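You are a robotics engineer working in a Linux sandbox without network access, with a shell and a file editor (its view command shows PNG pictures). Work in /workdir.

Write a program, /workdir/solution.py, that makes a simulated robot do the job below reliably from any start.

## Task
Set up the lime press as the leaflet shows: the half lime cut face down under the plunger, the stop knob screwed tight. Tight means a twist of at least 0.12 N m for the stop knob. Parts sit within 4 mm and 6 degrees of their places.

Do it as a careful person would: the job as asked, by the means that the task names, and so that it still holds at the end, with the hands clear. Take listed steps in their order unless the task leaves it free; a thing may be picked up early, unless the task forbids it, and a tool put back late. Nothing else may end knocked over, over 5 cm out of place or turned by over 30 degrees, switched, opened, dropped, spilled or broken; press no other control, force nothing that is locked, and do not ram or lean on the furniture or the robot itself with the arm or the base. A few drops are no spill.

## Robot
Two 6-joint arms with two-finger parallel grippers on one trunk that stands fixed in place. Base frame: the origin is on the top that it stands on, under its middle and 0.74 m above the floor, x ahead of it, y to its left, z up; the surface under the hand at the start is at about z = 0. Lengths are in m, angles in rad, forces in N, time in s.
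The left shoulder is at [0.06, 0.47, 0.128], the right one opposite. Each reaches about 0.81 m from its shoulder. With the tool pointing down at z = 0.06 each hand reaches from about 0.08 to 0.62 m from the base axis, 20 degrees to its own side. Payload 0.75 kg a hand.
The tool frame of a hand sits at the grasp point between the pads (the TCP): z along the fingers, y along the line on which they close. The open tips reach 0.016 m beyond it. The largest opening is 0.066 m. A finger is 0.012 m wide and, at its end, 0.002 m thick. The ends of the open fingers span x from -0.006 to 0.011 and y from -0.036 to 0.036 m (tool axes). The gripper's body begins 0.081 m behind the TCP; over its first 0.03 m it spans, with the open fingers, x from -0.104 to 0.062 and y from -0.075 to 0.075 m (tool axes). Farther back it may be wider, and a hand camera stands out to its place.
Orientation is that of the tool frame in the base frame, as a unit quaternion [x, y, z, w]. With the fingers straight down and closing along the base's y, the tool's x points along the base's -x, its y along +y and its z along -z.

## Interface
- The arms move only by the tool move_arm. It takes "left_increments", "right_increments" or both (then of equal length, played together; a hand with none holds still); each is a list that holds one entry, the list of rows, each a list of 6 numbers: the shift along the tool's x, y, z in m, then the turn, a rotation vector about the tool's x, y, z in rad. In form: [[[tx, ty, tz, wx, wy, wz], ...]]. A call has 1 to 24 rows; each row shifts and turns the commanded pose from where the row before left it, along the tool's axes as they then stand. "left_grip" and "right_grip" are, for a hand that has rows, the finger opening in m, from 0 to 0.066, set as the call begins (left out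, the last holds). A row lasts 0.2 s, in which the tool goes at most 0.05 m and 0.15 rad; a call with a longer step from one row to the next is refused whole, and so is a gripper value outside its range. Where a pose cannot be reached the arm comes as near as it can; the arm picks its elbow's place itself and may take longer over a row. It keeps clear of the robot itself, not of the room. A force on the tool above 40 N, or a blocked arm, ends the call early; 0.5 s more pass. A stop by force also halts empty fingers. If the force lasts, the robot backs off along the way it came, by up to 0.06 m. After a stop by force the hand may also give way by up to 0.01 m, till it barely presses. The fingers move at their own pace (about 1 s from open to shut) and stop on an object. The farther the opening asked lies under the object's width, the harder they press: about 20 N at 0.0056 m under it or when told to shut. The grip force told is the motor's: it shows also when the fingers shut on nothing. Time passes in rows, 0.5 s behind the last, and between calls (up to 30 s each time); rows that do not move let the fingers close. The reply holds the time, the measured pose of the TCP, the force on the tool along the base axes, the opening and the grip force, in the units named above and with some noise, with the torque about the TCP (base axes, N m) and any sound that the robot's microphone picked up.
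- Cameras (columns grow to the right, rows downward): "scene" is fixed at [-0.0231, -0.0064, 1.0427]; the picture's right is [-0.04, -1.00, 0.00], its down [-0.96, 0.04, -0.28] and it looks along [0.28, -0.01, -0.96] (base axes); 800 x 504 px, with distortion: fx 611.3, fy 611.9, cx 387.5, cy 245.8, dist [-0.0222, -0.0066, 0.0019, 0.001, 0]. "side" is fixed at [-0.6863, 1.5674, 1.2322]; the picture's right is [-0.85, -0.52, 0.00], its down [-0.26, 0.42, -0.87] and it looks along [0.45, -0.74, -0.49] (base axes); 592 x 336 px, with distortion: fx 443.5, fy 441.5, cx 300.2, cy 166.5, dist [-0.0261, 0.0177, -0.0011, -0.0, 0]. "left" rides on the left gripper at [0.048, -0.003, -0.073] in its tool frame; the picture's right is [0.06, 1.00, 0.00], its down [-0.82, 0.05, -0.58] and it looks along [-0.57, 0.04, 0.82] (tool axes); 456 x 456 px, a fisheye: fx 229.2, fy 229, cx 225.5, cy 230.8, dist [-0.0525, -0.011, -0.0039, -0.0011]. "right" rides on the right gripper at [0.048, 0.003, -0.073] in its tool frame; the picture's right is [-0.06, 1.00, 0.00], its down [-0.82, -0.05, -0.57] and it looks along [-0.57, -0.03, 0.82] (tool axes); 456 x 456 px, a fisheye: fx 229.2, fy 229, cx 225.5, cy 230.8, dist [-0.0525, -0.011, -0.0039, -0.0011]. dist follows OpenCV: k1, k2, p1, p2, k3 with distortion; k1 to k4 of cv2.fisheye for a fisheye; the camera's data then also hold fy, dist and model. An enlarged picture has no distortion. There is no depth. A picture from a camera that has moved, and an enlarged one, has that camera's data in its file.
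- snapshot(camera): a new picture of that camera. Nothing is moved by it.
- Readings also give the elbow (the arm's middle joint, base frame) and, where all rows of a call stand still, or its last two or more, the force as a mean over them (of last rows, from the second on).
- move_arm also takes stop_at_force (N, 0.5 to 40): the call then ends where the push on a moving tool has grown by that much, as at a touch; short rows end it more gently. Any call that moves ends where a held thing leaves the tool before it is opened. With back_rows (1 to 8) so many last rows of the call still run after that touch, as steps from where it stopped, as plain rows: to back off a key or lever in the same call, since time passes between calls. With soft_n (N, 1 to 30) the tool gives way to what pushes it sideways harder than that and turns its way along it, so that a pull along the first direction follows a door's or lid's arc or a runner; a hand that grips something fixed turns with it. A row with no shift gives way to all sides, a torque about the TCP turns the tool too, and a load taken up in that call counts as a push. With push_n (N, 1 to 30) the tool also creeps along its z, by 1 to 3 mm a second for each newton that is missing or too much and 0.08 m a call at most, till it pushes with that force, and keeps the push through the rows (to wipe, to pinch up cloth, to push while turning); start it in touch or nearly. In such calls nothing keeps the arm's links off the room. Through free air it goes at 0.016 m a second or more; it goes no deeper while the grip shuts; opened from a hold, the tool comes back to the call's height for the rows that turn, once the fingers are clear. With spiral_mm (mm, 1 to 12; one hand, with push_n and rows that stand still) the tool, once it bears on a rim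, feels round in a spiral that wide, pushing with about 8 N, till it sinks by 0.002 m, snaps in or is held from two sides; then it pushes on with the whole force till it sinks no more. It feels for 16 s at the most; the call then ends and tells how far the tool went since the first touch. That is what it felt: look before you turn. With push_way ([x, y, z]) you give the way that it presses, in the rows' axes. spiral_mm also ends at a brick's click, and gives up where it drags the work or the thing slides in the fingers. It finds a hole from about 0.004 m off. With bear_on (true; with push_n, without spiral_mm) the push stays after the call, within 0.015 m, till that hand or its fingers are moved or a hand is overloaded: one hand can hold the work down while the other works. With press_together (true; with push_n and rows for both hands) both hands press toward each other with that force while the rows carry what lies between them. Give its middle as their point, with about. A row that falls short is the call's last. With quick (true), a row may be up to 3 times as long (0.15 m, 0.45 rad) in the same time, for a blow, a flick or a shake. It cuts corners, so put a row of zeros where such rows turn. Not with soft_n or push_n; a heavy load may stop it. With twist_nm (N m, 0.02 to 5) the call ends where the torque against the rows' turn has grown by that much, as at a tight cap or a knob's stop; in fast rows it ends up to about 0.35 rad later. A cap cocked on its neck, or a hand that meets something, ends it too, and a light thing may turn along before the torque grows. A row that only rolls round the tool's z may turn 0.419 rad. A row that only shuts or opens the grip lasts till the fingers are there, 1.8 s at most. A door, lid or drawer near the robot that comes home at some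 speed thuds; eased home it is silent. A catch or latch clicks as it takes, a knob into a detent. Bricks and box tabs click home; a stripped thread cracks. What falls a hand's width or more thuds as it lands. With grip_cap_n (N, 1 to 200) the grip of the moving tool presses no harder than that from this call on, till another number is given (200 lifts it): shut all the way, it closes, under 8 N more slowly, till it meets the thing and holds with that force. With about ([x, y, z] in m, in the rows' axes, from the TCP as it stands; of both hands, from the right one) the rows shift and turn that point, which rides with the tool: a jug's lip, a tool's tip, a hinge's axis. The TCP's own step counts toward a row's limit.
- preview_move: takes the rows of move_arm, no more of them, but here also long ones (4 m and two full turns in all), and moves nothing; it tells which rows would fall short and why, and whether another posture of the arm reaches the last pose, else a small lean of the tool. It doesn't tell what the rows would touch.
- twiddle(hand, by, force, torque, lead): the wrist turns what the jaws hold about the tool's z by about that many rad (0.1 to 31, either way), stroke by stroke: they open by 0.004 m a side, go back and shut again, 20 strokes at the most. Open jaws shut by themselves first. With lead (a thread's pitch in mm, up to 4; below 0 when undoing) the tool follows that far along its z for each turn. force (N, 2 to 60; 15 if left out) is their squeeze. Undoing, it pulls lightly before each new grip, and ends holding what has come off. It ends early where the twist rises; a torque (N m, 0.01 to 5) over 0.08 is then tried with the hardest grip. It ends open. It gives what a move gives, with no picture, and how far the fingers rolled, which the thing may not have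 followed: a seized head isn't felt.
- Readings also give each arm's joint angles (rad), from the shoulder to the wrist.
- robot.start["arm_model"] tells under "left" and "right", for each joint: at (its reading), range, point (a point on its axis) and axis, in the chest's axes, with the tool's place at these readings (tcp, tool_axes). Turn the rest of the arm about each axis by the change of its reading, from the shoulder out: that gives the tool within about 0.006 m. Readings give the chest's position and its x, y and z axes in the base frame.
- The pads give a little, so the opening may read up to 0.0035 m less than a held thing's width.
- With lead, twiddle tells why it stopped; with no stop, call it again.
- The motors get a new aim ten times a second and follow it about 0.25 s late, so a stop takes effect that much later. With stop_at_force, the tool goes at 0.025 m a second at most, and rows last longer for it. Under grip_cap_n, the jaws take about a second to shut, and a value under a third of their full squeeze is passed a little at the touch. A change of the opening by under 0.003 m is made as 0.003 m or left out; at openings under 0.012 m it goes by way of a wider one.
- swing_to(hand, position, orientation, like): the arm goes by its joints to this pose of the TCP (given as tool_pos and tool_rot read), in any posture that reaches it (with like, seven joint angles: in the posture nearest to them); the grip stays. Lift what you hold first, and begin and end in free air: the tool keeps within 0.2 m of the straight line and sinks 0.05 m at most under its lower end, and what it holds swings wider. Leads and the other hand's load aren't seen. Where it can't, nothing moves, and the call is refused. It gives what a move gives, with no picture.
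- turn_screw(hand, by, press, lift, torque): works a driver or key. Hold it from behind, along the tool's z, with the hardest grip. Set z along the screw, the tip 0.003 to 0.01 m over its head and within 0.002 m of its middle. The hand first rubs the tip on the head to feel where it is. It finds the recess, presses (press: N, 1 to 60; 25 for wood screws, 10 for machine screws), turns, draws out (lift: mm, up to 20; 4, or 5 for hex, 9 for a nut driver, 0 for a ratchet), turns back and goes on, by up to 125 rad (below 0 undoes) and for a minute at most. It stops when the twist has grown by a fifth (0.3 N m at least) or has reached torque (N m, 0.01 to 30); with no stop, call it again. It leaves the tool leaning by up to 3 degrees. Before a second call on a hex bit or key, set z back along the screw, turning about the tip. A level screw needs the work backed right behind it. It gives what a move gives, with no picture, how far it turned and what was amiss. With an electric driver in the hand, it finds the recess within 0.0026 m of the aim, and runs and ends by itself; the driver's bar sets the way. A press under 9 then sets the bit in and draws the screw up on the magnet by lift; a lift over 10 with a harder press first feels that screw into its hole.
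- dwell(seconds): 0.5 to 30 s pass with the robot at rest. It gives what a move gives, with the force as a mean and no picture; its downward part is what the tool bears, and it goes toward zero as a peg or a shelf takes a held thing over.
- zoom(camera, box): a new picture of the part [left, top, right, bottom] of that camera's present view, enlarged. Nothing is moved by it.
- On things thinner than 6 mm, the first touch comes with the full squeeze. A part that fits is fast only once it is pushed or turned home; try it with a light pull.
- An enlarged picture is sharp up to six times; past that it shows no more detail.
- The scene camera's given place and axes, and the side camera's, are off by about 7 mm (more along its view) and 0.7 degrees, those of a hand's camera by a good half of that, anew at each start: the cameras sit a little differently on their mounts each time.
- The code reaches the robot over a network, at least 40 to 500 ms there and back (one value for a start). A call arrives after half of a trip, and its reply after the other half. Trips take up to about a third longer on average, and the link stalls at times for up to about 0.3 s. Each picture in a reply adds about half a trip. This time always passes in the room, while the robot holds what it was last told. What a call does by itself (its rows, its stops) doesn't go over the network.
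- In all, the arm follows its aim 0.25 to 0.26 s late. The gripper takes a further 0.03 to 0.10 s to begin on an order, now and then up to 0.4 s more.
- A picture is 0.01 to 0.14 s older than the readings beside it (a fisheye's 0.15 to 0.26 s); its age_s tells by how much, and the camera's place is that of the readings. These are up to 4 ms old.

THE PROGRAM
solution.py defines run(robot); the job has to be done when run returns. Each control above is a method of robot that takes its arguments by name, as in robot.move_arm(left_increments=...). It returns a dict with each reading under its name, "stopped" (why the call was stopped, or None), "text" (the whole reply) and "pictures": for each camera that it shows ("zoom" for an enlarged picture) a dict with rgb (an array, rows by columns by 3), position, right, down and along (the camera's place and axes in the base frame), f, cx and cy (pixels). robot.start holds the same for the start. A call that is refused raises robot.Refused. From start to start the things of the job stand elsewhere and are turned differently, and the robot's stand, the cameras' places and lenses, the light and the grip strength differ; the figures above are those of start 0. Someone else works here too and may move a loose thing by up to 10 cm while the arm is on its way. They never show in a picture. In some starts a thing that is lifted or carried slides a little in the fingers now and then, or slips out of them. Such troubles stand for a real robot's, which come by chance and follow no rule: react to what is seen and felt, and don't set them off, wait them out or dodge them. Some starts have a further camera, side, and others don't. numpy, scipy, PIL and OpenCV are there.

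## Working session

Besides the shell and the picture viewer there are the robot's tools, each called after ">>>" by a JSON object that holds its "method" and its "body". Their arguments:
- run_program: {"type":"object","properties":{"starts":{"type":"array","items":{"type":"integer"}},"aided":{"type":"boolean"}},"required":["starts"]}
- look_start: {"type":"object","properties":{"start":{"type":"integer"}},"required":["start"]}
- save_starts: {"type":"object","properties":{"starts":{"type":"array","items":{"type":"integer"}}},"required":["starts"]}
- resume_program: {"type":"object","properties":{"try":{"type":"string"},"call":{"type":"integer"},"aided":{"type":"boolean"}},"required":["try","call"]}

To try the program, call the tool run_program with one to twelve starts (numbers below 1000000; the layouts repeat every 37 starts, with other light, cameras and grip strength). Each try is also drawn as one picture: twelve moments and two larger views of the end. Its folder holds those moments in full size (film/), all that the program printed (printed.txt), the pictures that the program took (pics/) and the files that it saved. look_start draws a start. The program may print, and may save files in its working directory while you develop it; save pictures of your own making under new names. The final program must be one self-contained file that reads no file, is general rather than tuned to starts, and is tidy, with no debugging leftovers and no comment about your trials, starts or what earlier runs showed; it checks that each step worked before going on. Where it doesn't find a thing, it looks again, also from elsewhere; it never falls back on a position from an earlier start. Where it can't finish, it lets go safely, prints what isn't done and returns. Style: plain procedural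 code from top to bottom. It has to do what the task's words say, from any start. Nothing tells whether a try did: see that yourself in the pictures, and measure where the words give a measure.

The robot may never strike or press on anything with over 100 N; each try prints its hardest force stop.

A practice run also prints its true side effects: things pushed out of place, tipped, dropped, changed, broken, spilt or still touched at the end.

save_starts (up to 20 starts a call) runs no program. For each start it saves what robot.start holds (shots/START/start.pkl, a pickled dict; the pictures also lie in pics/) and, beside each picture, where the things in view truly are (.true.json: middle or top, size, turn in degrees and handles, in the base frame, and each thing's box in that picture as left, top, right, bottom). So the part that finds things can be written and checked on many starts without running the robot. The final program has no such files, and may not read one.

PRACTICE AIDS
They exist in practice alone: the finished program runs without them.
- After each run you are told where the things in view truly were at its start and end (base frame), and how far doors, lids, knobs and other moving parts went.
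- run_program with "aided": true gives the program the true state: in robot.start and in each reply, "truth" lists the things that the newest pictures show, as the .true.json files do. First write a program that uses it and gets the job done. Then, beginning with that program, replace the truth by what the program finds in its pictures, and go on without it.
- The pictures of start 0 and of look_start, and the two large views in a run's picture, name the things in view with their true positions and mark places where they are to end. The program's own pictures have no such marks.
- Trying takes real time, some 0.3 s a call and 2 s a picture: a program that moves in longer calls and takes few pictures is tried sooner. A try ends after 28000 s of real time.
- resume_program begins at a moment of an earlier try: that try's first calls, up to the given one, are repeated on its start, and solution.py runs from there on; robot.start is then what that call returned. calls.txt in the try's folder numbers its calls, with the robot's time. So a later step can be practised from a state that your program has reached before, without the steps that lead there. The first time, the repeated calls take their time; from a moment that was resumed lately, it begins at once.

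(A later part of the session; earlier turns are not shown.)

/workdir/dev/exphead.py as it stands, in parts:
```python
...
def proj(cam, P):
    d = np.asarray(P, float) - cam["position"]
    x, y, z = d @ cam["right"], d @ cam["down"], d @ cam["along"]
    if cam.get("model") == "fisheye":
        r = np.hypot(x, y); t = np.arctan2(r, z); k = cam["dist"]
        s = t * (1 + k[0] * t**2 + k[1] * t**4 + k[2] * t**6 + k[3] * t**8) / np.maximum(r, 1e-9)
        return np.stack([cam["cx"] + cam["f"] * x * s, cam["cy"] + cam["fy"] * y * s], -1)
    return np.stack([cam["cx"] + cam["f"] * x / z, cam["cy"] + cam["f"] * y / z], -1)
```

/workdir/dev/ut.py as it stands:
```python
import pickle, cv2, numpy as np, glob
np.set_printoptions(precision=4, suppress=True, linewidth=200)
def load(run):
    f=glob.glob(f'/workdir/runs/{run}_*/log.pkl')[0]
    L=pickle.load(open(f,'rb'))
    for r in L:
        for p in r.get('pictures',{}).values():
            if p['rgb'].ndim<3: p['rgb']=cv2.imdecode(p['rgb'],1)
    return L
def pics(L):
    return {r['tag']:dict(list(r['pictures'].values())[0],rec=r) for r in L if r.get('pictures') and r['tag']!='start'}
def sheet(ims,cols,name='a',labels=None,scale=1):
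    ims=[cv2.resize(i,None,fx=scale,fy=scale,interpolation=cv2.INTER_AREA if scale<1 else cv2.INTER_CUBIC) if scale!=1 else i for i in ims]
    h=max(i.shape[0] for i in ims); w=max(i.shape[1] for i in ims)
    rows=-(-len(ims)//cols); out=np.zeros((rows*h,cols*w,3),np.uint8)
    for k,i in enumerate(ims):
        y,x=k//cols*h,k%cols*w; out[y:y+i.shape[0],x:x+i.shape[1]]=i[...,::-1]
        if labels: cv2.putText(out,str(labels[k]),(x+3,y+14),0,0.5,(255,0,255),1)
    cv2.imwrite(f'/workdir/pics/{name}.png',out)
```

View /workdir/pics/b.png

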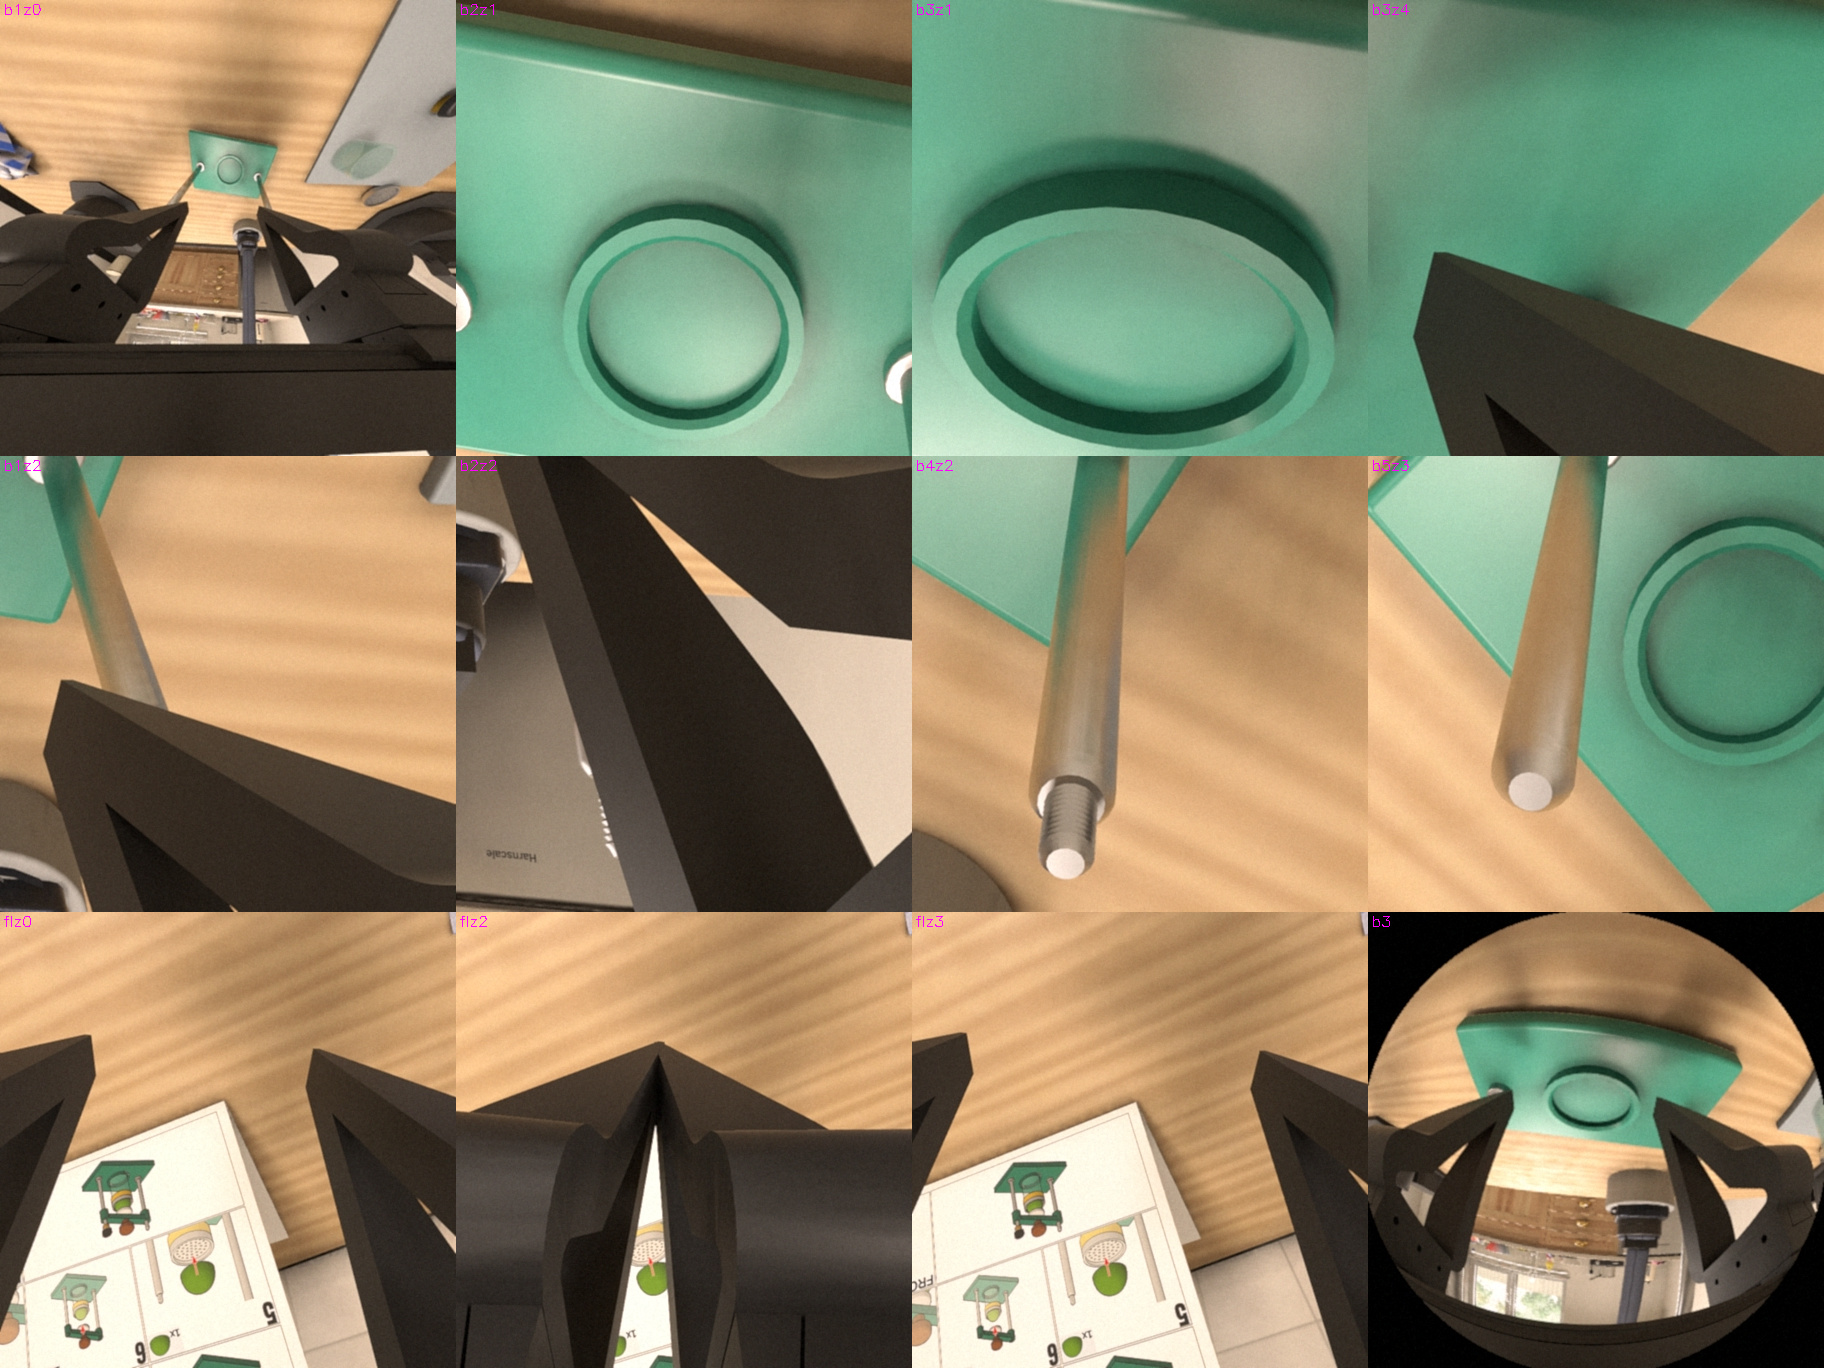

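View /workdir/pics/c.png

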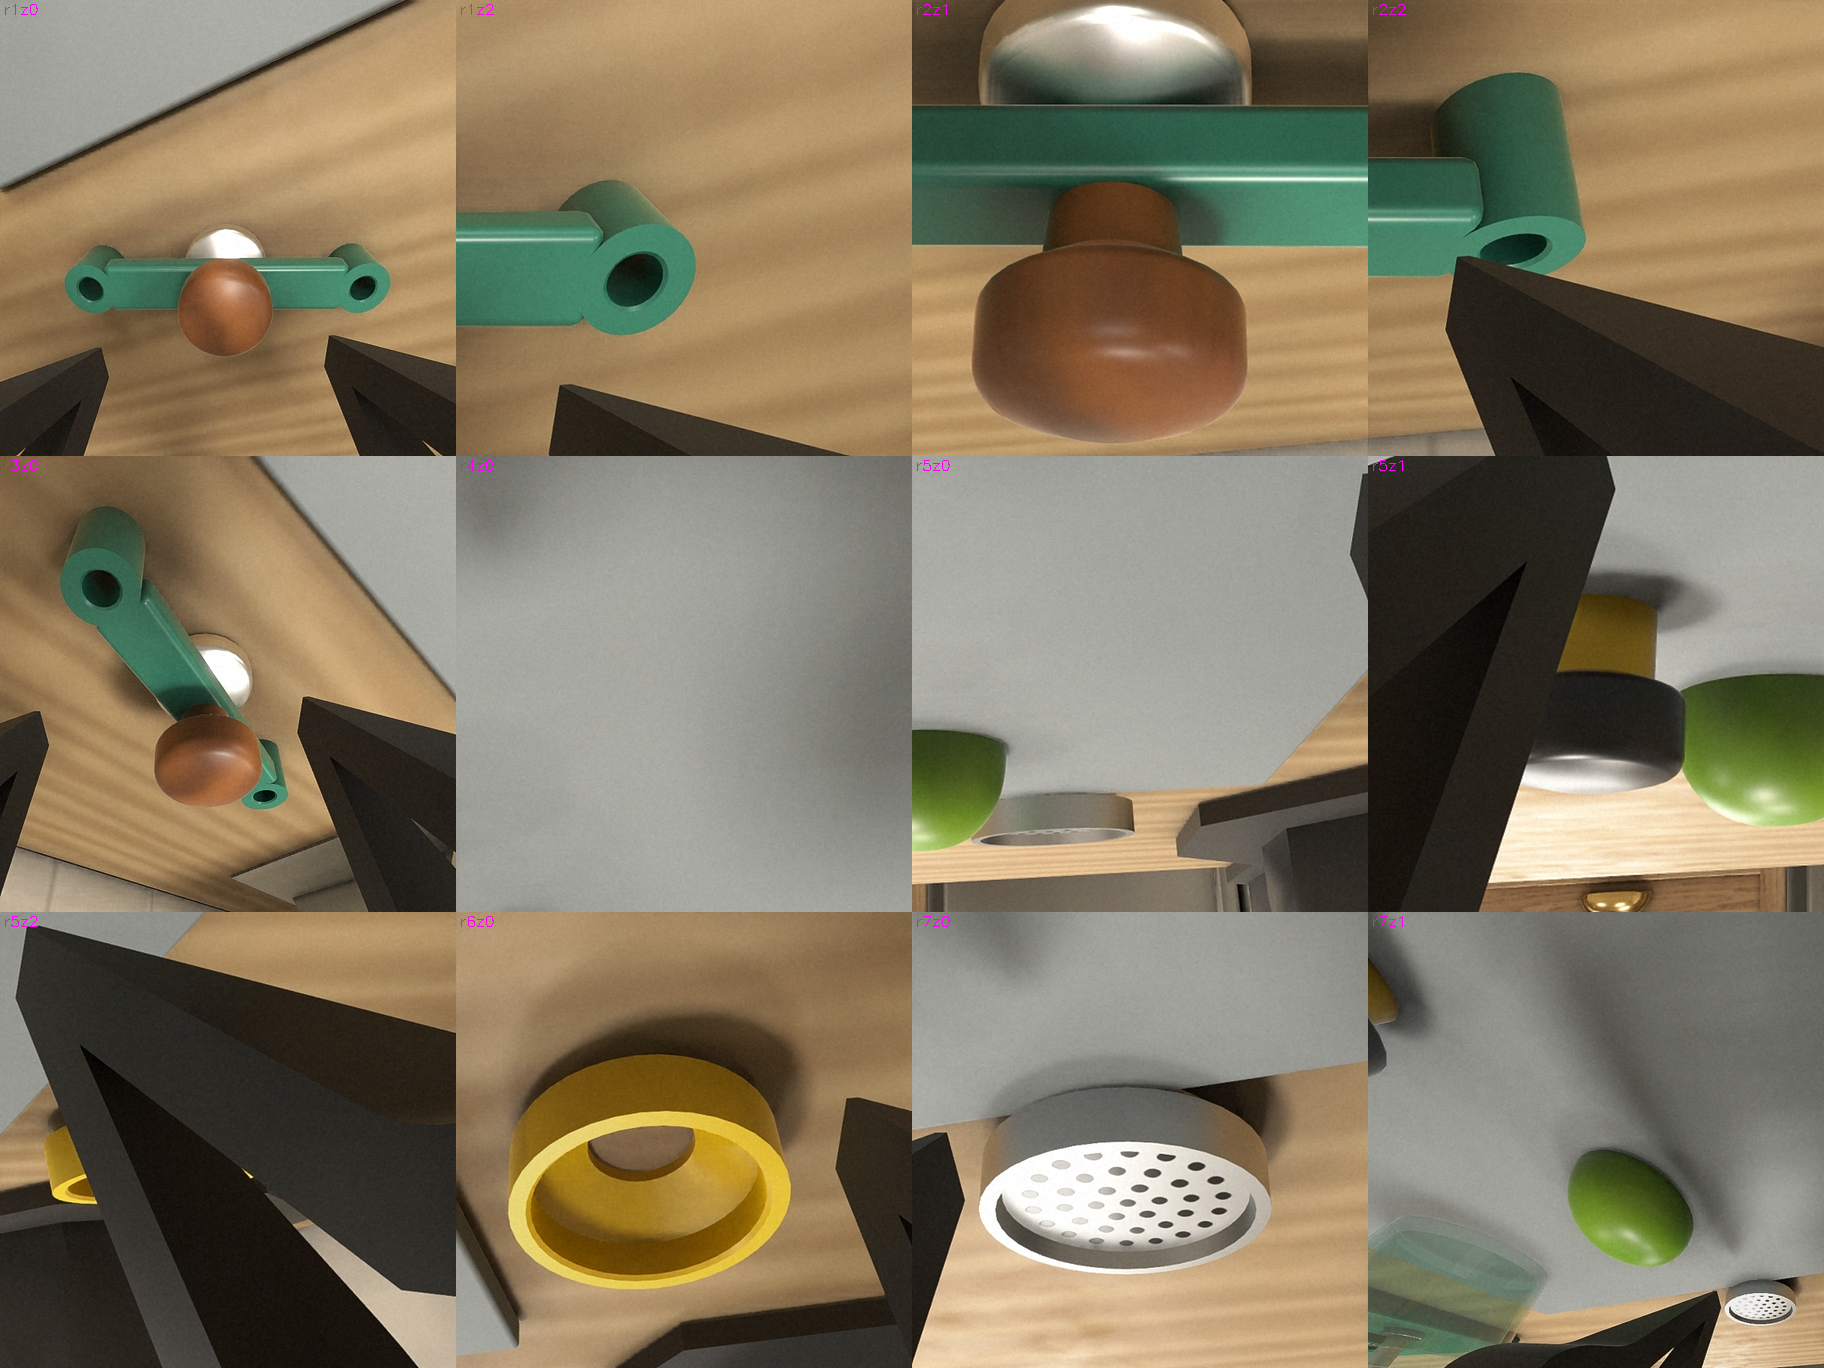

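```bash
cd /workdir/dev && cat > p1_geom.py <<'E'
import numpy as np
import cv2
from scipy.spatial.transform import Rotation

MM = 0.001
DEG = np.pi / 180
UP = np.array([0.0, 0.0, 1.0])


# ---------------------------------------------------------------- poses

def unit(v):
    return v / np.maximum(np.linalg.norm(v, axis=-1, keepdims=True), 1e-12)


def rot_y(a):
    return np.array([[np.cos(a), 0, np.sin(a)], [0, 1, 0], [-np.sin(a), 0, np.cos(a)]])


def rot_z(a):
    return np.array([[np.cos(a), -np.sin(a), 0], [np.sin(a), np.cos(a), 0], [0, 0, 1]])


def rot_of(vector):
    return cv2.Rodrigues(np.array(vector, float))[0]


def vector_of(rot):
    return Rotation.from_matrix(rot).as_rotvec()


def pose_of(point=(0, 0, 0), rot=np.eye(3)):
    pose = np.eye(4)
    pose[:3, :3] = rot
    pose[:3, 3] = point
    return pose


def inverse(pose):
    return pose_of(-pose[:3, :3].T @ pose[:3, 3], pose[:3, :3].T)


def carry(pose, points):
    return np.asarray(points, float) @ pose[:3, :3].T + pose[:3, 3]


def nudged(pose, step):
    """The pose shifted by step[:3] and turned about its own origin by step[3:], in the outer axes."""
    return pose_of(pose[:3, 3] + step[:3], rot_of(step[3:]) @ pose[:3, :3])


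def shifted(pose, shift):
    return pose_of(pose[:3, 3] + shift, pose[:3, :3])


def gap(goal, pose):
    """The step that nudges pose onto goal."""
    return np.r_[goal[:3, 3] - pose[:3, 3], vector_of(goal[:3, :3] @ pose[:3, :3].T)]


def angle_between(a, b):
    return np.arccos(np.clip(unit(a) @ unit(b), -1, 1))


def turn_onto(a, b):
    """The least rotation that takes direction a to direction b."""
    return rot_of(unit(np.cross(a, b)) * angle_between(a, b))


def heading(v):
    return np.arctan2(v[1], v[0])


def wrapped(a):
    return (a + np.pi) % (2 * np.pi) - np.pi


E
cat > p3_fit.py <<'E'
# ---------------------------------------------------------------- outlines

def turned(profile, soft=(), x=0.0):
    """A solid of revolution. The profile (radius, height in mm) runs up the outside; soft corners show no crease."""
    corners = np.array(profile, float) * MM
    raster = np.zeros((800, 160), np.uint8)
    cv2.fillPoly(raster, [np.round(corners / (0.25 * MM) * 16 + [0, 64]).astype(np.int32)], 1, shift=4)
    raster = cv2.erode(raster, np.ones((3, 3), np.uint8), borderType=cv2.BORDER_REPLICATE)
    sharp = np.array([i not in soft for i in range(len(corners))])
    return {"corners": corners, "sharp": sharp, "at": np.array([x * MM, 0, 0]), "raster": raster > 0}


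def slab(half_x, half_y, bottom, top, rounding):
    """A box with rounded edges, in mm."""
    return {"at": np.array([0, 0, (bottom + top) / 2]) * MM, "rounding": rounding * MM,
            "half": (np.array([half_x, half_y, (top - bottom) / 2]) - rounding) * MM}


def inside(piece, points):
    p = points - piece["at"]
    if "half" in piece:
        return np.linalg.norm(np.maximum(np.abs(p) - piece["half"], 0), axis=-1) < piece["rounding"] - 0.25 * MM
    col = np.clip(np.hypot(p[..., 0], p[..., 1]) / (0.25 * MM) + 0.5, 0, 159).astype(int)
    row = np.clip(p[..., 2] / (0.25 * MM) + 4.5, 0, 799).astype(int)
    return piece["raster"][row, col]


def along_line(a, b, spacing):
    count = max(1, int(np.linalg.norm(b - a) / spacing))
    share = (np.arange(count)[:, None] + 0.5) / count
    return a + share * (b - a), np.tile(unit(b - a), (count, 1))


def turned_outline(piece, eye, spacing):
    corners, found = piece["corners"], []
    sides = np.diff(corners, axis=0)
    normals = unit(np.c_[sides[:, 1], -sides[:, 0]])
    reach, bearing = np.hypot(eye[0], eye[1]), heading(eye)
    for i, (radius, height) in enumerate(corners):
        if radius == 0:
            continue
        count = max(12, int(2 * np.pi * radius / spacing))
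        turn = bearing + (np.arange(count) + 0.5) * 2 * np.pi / count
        toward = np.c_[reach * np.cos(turn - bearing) - radius, np.full(count, eye[2] - height)]
        before, after = toward @ normals[i - 1] > 0, toward @ normals[i % len(normals)] > 0
        turn = turn[(before | after) if piece["sharp"][i] else (before != after)]
        found.append((np.c_[radius * np.cos(turn), radius * np.sin(turn), np.full(len(turn), height)],
                      np.c_[-np.sin(turn), np.cos(turn), np.zeros(len(turn))]))
    for (r0, z0), (r1, z1), (out, up) in zip(corners, corners[1:], normals):
        cosine = (out * r0 - up * (eye[2] - z0)) / (out * reach) if out > 0.05 else 2
        for turn in (bearing + np.arccos(cosine) * np.array([-1, 1]) if abs(cosine) < 1 else ()):
            way = np.array([np.cos(turn), np.sin(turn), 0])
            found.append(along_line(r0 * way + z0 * UP, r1 * way + z1 * UP, spacing))
    return found


def slab_outline(piece, eye, spacing):
    found = []
    for axis in range(3):
        way = np.eye(3)[axis]
        for signs in ((1, 1), (1, -1), (-1, 1), (-1, -1)):
            middle = np.insert(np.array(signs, float), axis, 0) * piece["half"]
            for normal in (unit(np.cross(way, eye - middle)) * s for s in (1, -1)):
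                if np.all(normal * middle >= 0):
                    centre, half = middle + normal * piece["rounding"], way * piece["half"]
                    found.append(along_line(centre - half, centre + half, spacing))
    return found


def outline(shape, eye, spacing):
    """Points and tangents of the edges of a shape that can be seen from the eye (all in the shape's frame)."""
    found = [along_line(a, b, spacing) for a, b in shape.get("lines", ())]
    for piece in shape.get("pieces", ()):
        edges = (slab_outline if "half" in piece else turned_outline)(piece, eye - piece["at"], spacing)
        found += [(points + piece["at"], tangents) for points, tangents in edges]
    points, tangents = (np.concatenate(column) for column in zip(*found))
    if "pieces" in shape and not shape.get("clear"):
        steps = np.r_[0.7, 1.2, 2, 3, np.arange(4.5, 60, 2), np.arange(60, 170, 4)] * MM
        rays = points[:, None] + unit(eye - points)[:, None] * steps[:, None]
        hidden = np.any([inside(piece, rays).any(axis=1) for piece in shape["pieces"]], axis=0)
        points, tangents = points[~hidden], tangents[~hidden]
    return points, tangents


# ---------------------------------------------------------------- pictures

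def camera_pose(picture):
    axes = np.column_stack([picture["right"], picture["down"], picture["along"]])
    return pose_of(picture["position"], Rotation.from_matrix(axes).as_matrix())


def view_of(picture, pose):
    """A picture with the pose of its camera, and its brightness and two colour contrasts on a log scale."""
    view = dict(picture, pose=pose)
    red, green, blue = np.log(cv2.GaussianBlur(picture["rgb"].astype(np.float32), (0, 0), 0.9) + 25).transpose(2, 0, 1)
    view["tones"] = np.dstack([(red + green + blue) / 3, 2.0 * (green - red), 1.2 * (green - blue)])
    view["open"] = np.ones(red.shape, np.uint8)
    if picture.get("model") == "fisheye":
        rows, cols = np.indices(red.shape)
        view["open"][np.hypot(cols - picture["cx"], rows - picture["cy"]) > 0.47 * red.shape[1]] = 0
    return view


def project(view, points):
    p = carry(inverse(view["pose"]), points)
    x, y, z = p[..., 0], p[..., 1], p[..., 2]
    k = view.get("dist")
    if view.get("model") == "fisheye":
        radius = np.maximum(np.hypot(x, y), 1e-9)
        a = np.arctan2(radius, z)
        scale = a * (1 + k[0] * a**2 + k[1] * a**4 + k[2] * a**6 + k[3] * a**8) / radius
        x, y = x * scale, y * scale
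    else:
        x, y = x / np.maximum(z, 1e-4), y / np.maximum(z, 1e-4)
        if k is not None:
            rr = np.minimum(x * x + y * y, 2.0)
            scale = 1 + k[0] * rr + k[1] * rr**2 + k[4] * rr**3
            x, y = (x * scale + 2 * k[2] * x * y + k[3] * (rr + 2 * x * x),
                    y * scale + 2 * k[3] * x * y + k[2] * (rr + 2 * y * y))
    return np.stack([view["cx"] + view["f"] * x, view["cy"] + view.get("fy", view["f"]) * y], axis=-1)


def sampled(image, pixels):
    pixels = pixels.astype(np.float32)
    return cv2.remap(image, pixels[..., 0], pixels[..., 1], cv2.INTER_LINEAR, borderMode=cv2.BORDER_REPLICATE)


def in_sight(view, pixels):
    rows, cols = view["open"].shape
    col, row = np.round(np.clip(pixels, -1, 5000)).astype(int).T
    within = (col >= 3) & (col < cols - 3) & (row >= 3) & (row < rows - 3)
    return within & (view["open"][np.clip(row, 0, rows - 1), np.clip(col, 0, cols - 1)] > 0)


def cover(view, points, margin=1.0 * MM):
    """Marks the part of a view behind the hull of these points as hidden."""
    local = carry(inverse(view["pose"]), points)
    points = points[local[:, 2] > 5 * MM]
    if len(points) > 2:
        hull = cv2.convexHull(np.clip(project(view, points), -20000, 20000).astype(np.int32))
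        cv2.fillConvexPoly(view["open"], hull, 0)
        width = 2 * margin * view["f"] / np.linalg.norm(local, axis=1).mean()
        cv2.polylines(view["open"], [hull], True, 0, max(1, int(width)))


# ---------------------------------------------------------------- fitting a shape to edges

def trace(view, shape, pose):
    """The shape's edges in a view: pixels, normals, and how a nudge of the pose moves each along its normal."""
    eye = carry(inverse(pose), view["pose"][:3, 3])
    spacing = max(1.0 * MM, 4 * np.linalg.norm(eye) / view["f"])
    points, tangents = outline(shape, eye, spacing)
    points, tangents = carry(pose, points), tangents @ pose[:3, :3].T
    pixels = project(view, points)
    slopes = np.stack([project(view, points + 1e-5 * way) - pixels for way in np.eye(3)], axis=-1) / 1e-5
    along = np.einsum("nij,nj->ni", slopes, tangents)
    keep = in_sight(view, pixels) & (np.linalg.norm(along, axis=1) > 0.25 * np.linalg.norm(slopes, axis=(1, 2)))
    normals = unit(along[keep])[:, ::-1] * [1, -1]
    shift = np.einsum("ni,nij->nj", normals, slopes[keep])
    return pixels[keep], normals, np.c_[shift, np.cross(points[keep] - pose[:3, 3], shift)]


def crossings(view, pixels, normals, reach, faint):
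    """Offsets and strengths (0 to 1) of the picture's edges along each normal."""
    offsets = np.arange(-reach - 2, reach + 3)
    line = pixels[:, None] + offsets[:, None] * normals[:, None]
    side = normals[:, None, ::-1] * [1, -1]
    tones = sum(sampled(view["tones"], line + s * side) for s in (-2, -1, 0, 1, 2)) / 5
    slope = np.linalg.norm(tones[:, 2:] - tones[:, :-2], axis=2) / 2
    before, here, after = slope[:, :-2], slope[:, 1:-1], slope[:, 2:]
    peak = (here > before) & (here >= after)
    places = offsets[2:-2] + np.where(peak, 0.5 * (after - before) / np.maximum(2 * here - before - after, 1e-9), 0)
    return places, peak * here**3 / (here**3 + faint**3)


def edge_maps(view, shrink, faint):
    """Edge strength for eight directions in a shrunk picture."""
    tones = cv2.resize(view["tones"], None, fx=1 / shrink, fy=1 / shrink, interpolation=cv2.INTER_AREA)
    tones = cv2.GaussianBlur(tones, (0, 0), 0.7)
    gx, gy = cv2.Sobel(tones, -1, 1, 0, scale=1 / 8), cv2.Sobel(tones, -1, 0, 1, scale=1 / 8)
    whole = np.sum(gx * gx + gy * gy, axis=2) + 1e-9
    maps = []
    for a in np.arange(8) * np.pi / 8:
        part = np.sum((gx * np.cos(a) + gy * np.sin(a))**2, axis=2)
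        strength = ((part / whole)**3 * part / (part + faint**2)).astype(np.float32)
        maps.append(cv2.GaussianBlur(strength, (0, 0), 0.8) - 0.7 * cv2.GaussianBlur(strength, (0, 0), 4))
    return np.array(maps)


def first_guesses(view, shape, pose, reach, count):
    """The poses, shifted across the line of sight by up to reach, at which the outline best covers edges."""
    pixels, normals, _ = trace(view, shape, pose)
    if len(pixels) < 12:
        return []
    depth = max(carry(inverse(view["pose"]), pose[:3, 3])[2], 0.02)
    shrink = max(1.0, np.ptp(pixels, axis=0).max() / 70)
    maps = edge_maps(view, shrink, 2 * shape.get("faint", 0.015))
    steps = int(min(reach * view["f"] / depth / shrink + 1, 60))
    maps = np.pad(maps, ((0, 0), (steps + 2, steps + 2), (steps + 2, steps + 2)))
    ways = np.round(np.arctan2(normals[:, 1], normals[:, 0]) / (np.pi / 8)).astype(int) % 8
    score = np.zeros((2 * steps + 1, 2 * steps + 1), np.float32)
    for way, (col, row) in zip(ways, np.round((pixels + 0.5) / shrink + 1.5).astype(int)):
        score += maps[way, row:row + 2 * steps + 1, col:col + 2 * steps + 1]
    peaks = np.argwhere(score == cv2.dilate(score, np.ones((5, 5))))
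    peaks = peaks[np.argsort(-score[tuple(peaks.T)])[:count]]
    across = view["pose"][:3, :2]
    slopes = np.array([project(view, pose[:3, 3] + 1e-4 * way) - project(view, pose[:3, 3]) for way in across.T]).T / 1e-4
    return [shifted(pose, across @ np.linalg.solve(slopes, (peak[::-1] - steps) * shrink)) for peak in peaks]


def refine(views, shape, pose, expected, trust, widths):
    """Pulls the outline onto the edges, narrowing the band it looks in. Gives the pose, the share of the
    outline that lies on edges and the information matrix of the pose."""
    share, information = 0.0, trust
    for width in widths:
        bands = []
        for view in views:
            pixels, normals, slopes = trace(view, shape, pose)
            if len(pixels):
                bands.append((slopes, *crossings(view, pixels, normals, int(3 * width + 2), shape.get("faint", 0.015))))
        if sum(len(band[0]) for band in bands) < 12:
            return pose, 0.0, trust
        slopes, places, strengths = (np.concatenate(column) for column in zip(*bands))
        step, pull = np.zeros(6), gap(expected, pose)
        for _ in range(6):
            weights = strengths * np.exp(-0.5 * ((places - (slopes @ step)[:, None]) / width)**2)
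            total = weights.sum(axis=1)
            aims = (weights * places).sum(axis=1) / (total + 1e-9)
            belief = total / (total + 0.15) / (10 * width**2)
            information = trust + slopes.T @ (slopes * belief[:, None])
            step = np.linalg.solve(information, slopes.T @ (belief * aims) + trust @ pull)
        pose, share = nudged(pose, step), weights.max(axis=1).mean()
    return pose, share, information


def trust_of(shift, turn):
    """An information matrix from the doubts (one number or three each) about a pose's place and turn."""
    return np.diag(1 / np.r_[np.broadcast_to(shift, 3), np.broadcast_to(turn, 3)]**2)


def fit(views, shape, expected, trust, reach=0.0):
    """The best fit of a shape near the expected pose, searched for as far as reach across the first view."""
    starts = [expected] + (first_guesses(views[0], shape, expected, reach, 3) if reach else [])
    rough = [refine(views, shape, start, expected, trust, (5, 3, 2, 1.4)) for start in starts]
    doubts = [gap(expected, pose) @ trust @ gap(expected, pose) for pose, _, _ in rough]
    best = max(zip(rough, doubts), key=lambda pair: pair[0][1] - 0.002 * pair[1])[0][0]
    return refine(views, shape, best, expected, trust, (1.2, 1.0))


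E
cat > shapes0.py <<'E'
def build(d):
    g=lambda *k:[d[x] for x in k]
    S={}
    S['base']={'pieces':[slab(87.5,57.5,0,d['pt'],d['pr']),
        turned([(0,1),(d['ro'],1),(d['ro'],d['rt']),(d['rc'],d['rt']),(d['ri'],d['rb']),(d['ri'],d['pt']),(0,d['pt'])]),
        turned([(0,1),(d['cr'],1),(d['cr'],d['ct']),(d['p'],d['ct']),(d['p'],d['t1']),(d['tr'],183),(0,183)],soft=(3,4),x=-d['px']),
        turned([(0,1),(d['cr'],1),(d['cr'],d['ct']),(d['p'],d['ct']),(d['p'],d['s1']),(d['sr'],d['s2']),(3,d['s2']),(3,d['s3']),(d['er'],d['s4']),(0,d['s4'])],soft=(3,4,6,7),x=d['px'])]}
    S['collar']={'pieces':[turned([(d['ch'],0),(d['cs'],0),(d['cs'],d['cf']),(29,d['cf']),(29,22),(d['c1'],22),(d['c2'],d['c2z']),(d['c2'],d['c3z']),(d['ch'],d['chz']),(d['ch'],0)])]}
    S['strainer']={'pieces':[turned([(0,0),(d['ss'],0),(d['ss'],d['sf']),(29,d['sf']),(29,18),(d['si'],18),(d['si'],d['sz']),(0,d['sz'])])]}
    S['glass']={'clear':True,'faint':0.006,'pieces':[turned([(0,0),(26,0),(26,60),(d['gi'],60),(d['gi'],d['gz']),(0,d['gz'])])]}
    S['lime']={'pieces':[turned([(0,0),(22.5,0)]+[(22.5*np.cos(a)**d['lp'],d['l0']+(d['lh']-d['l0'])*np.sin(a)**d['lq']) for a in np.radians(np.arange(0,90,10))]+[(0,d['lh'])],soft=range(2,13))]}
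    S['knob']={'pieces':[turned([(0,0),(d['kb'],0),(d['kb'],d['k0']),(14-d['kc0'],d['k0']),(14,d['k0']+d['kc0']),(14,d['k1']),(d['kr2'],d['k2']),(0,28)],soft=range(3,8))]}
    sl=[(d['bh'],d['b0']),(12,d['b0']),(12,d['b1']),(d['bc'],d['b1']),(d['bh'],d['b1']-d['bcz']),(d['bh'],d['b0'])]
    S['bar']={'pieces':[slab(d['bl'],d['bw'],d['bb'],d['b1'],d['br']),turned(sl,x=65),turned(sl,x=-65),
        turned([(0,0),(22,0),(22,d['u1']),(d['u2r'],d['u2']),(d['wn'],d['u3']),(d['wn'],d['w0']),(d['w1r'],d['w1']),(d['wr'],d['w2']),(d['wr'],d['w3']),(d['w4r'],d['w4']),(d['w5r'],d['w5']),(0,64)],soft=(2,3,4,5,6,7,8,9,10))]}
    return S
D=dict(pt=12,pr=2.5,ro=32,rt=19,rc=28.5,ri=27,rb=17.5,cr=8,ct=17,p=5,t1=178,tr=2.5,px=65,s1=152,sr=4,s2=154,s3=164,er=2,s4=166,
 ch=12,cs=22.5,cf=8,c1=25.5,c2=24.5,c2z=21,c3z=14,chz=2,ss=23,sf=6,si=26,sz=13,gi=24,gz=5,lp=1,lq=1,l0=2,lh=25,
 kb=9,k0=13,kc0=1,k1=24.5,kr2=12,k2=27,bh=6,b0=6,b1=36,bc=7,bcz=1,bl=57,bw=10,bb=24,br=2,u1=6,u2r=16,u2=13,u3=18,wn=9,w0=46,w1r=14,w1=47,wr=17,w2=50,w3=58,w4r=15,w4=62,w5r=9,w5=63.6)
E
cat > vt.py <<'E'
from ut import *
exec(open('/workdir/dev/p1_geom.py').read()); exec(open('/workdir/dev/p3_fit.py').read())
def draw(view,shape,pose,img=None,col=(255,0,0),scale=1):
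    img=(cv2.resize(view['rgb'],None,fx=scale,fy=scale,interpolation=cv2.INTER_CUBIC) if img is None else img).copy()
    px,n,_=trace(view,shape,pose)
    for p in px: cv2.circle(img,tuple(np.round(((p+0.5)*scale-0.5)*8).astype(int)),6,col,-1,cv2.LINE_AA,3)
    return img
def true_pose(rec,name):
    for t in rec['truth']:
        if t['name'].split()[-1]==name:
            return pose_of(np.array(t['centre'])-[0,0,t['size'][2]/2],rot_z(np.radians(t['yaw'])))
def tool_pose(r,h): return pose_of(r[h+'_tool_pos'],Rotation.from_quat(r[h+'_tool_rot']).as_matrix())
def rough_fingers(view,tool,w=0.066):
    for s in (1,-1):
        P=np.array([[x,s*(w/2/MM+y),z] for x,y,z in [(-7,-1,17),(7,-1,17),(-7,3,17),(7,3,17),(28,0,-50),(-28,0,-50),(28,25,-50),(-28,25,-50)]])*MM
        cover(view,carry(tool,P),2.5*MM)
E
cat > t1.py <<'E'
from vt import *
exec(open('shapes0.py').read())
import time
P={**{'8'+k:v for k,v in pics(load('008')).items()},**pics(load('009'))}
SH=build(D)
items=[('base',k) for k in '8base1z 8base3z 8base4z b3 b4 b5'.split()]+[('bar',k) for k in 'r1z0 r2z0 r3z0'.split()]+[('collar','8collar1z'),('collar','r6z0'),('strainer','8strainer1z'),('strainer','r7z0'),('glass','8glass1z'),('glass','8glass2z'),('knob','8knob2z'),('knob','8knob1z'),('lime','r7z1'),('lime','8knob2'),('lime','r5z1')]
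ims=[];labs=[]
for name,k in items:
    p=P[k]; v=view_of(p,camera_pose(p)); h='left' if name=='base' else 'right'
    rough_fingers(v,tool_pose(p['rec']['at'],h))
    T0=true_pose(p['rec'],name); t=time.time()
    T,s,I=fit([v],SH[name],T0,trust_of(0.012,4*DEG),0.03)
    g=gap(T,T0); print(name,k,'share %.2f'%s,(g[:3]/MM).round(1),(g[3:]/DEG).round(1),'%.2fs'%(time.time()-t))
    ims.append(draw(v,SH[name],T)); labs.append(k)
sheet(ims[:12],4,'b',labs); sheet(ims[12:],4,'c',labs[12:])
E
python3 t1.py
```

```text
base 8base1z share 0.62 [-25.5  -2.9   3.2] [ 1.1  1.4 -1.2] 0.17s
base 8base3z share 0.71 [-17.6   2.4   5.5] [-1.8  3.8 -1.8] 0.18s
base 8base4z share 0.69 [-11.7   0.4   8.8] [-2.5  3.3 -1. ] 0.17s
base b3 share 0.59 [-6.6  0.2  7.5] [-1.2  3.3 -0.9] 0.21s
base b4 share 0.66 [-15.6   1.6  -0. ] [-1.4  4.4 -1.4] 0.17s
base b5 share 0.68 [-19.2  -2.    7.7] [ 0.1  0.1 -1.2] 0.17s
bar r1z0 share 0.44 [-1.   0.5 -4.8] [-1.8  4.5 -1.9] 0.16s
bar r2z0 share 0.35 [ 3.3 -0.9 -2.5] [3.  0.7 1.4] 0.19s
bar r3z0 share 0.42 [ 1.7 -2.6  1.2] [-4.  -1.1 -3.3] 0.20s
collar 8collar1z share 0.74 [-1.6 -0.8 -4. ] [ 1.6  0.7 -0. ] 0.14s
collar r6z0 share 0.70 [-4.8  6.7 -1.4] [1.2 0.2 0. ] 0.15s
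strainer 8strainer1z share 0.49 [-4.7  2.9 -0.4] [ 2.3  3.9 -0. ] 0.10s
strainer r7z0 share 0.44 [-2.9  6.6  1.6] [ 0.8 -0.9  0. ] 0.11s
glass 8glass1z share 0.53 [-4.   7.6  6. ] [ 0.1 -1.7  0. ] 0.06s
glass 8glass2z share 0.49 [-2.7  4.1 -1.1] [-0.8  0.2  0. ] 0.06s
knob 8knob2z share 0.81 [-5.7  3.6  1. ] [ 0.8 -2.4  0. ] 0.06s
knob 8knob1z share 0.84 [-0.6  4.4 -3.4] [-0.1  2.2  0. ] 0.05s
lime r7z1 share 0.76 [-2.5  1.8  0.6] [ 2.3  2.2 -0. ] 0.06s
lime 8knob2 share 0.88 [-9.1  2.1 -0.5] [-0.4  1.6 -0. ] 0.13s
lime r5z1 share 0.70 [-2.   7.3  3. ] [1.2 1.9 0. ] 0.06s
```

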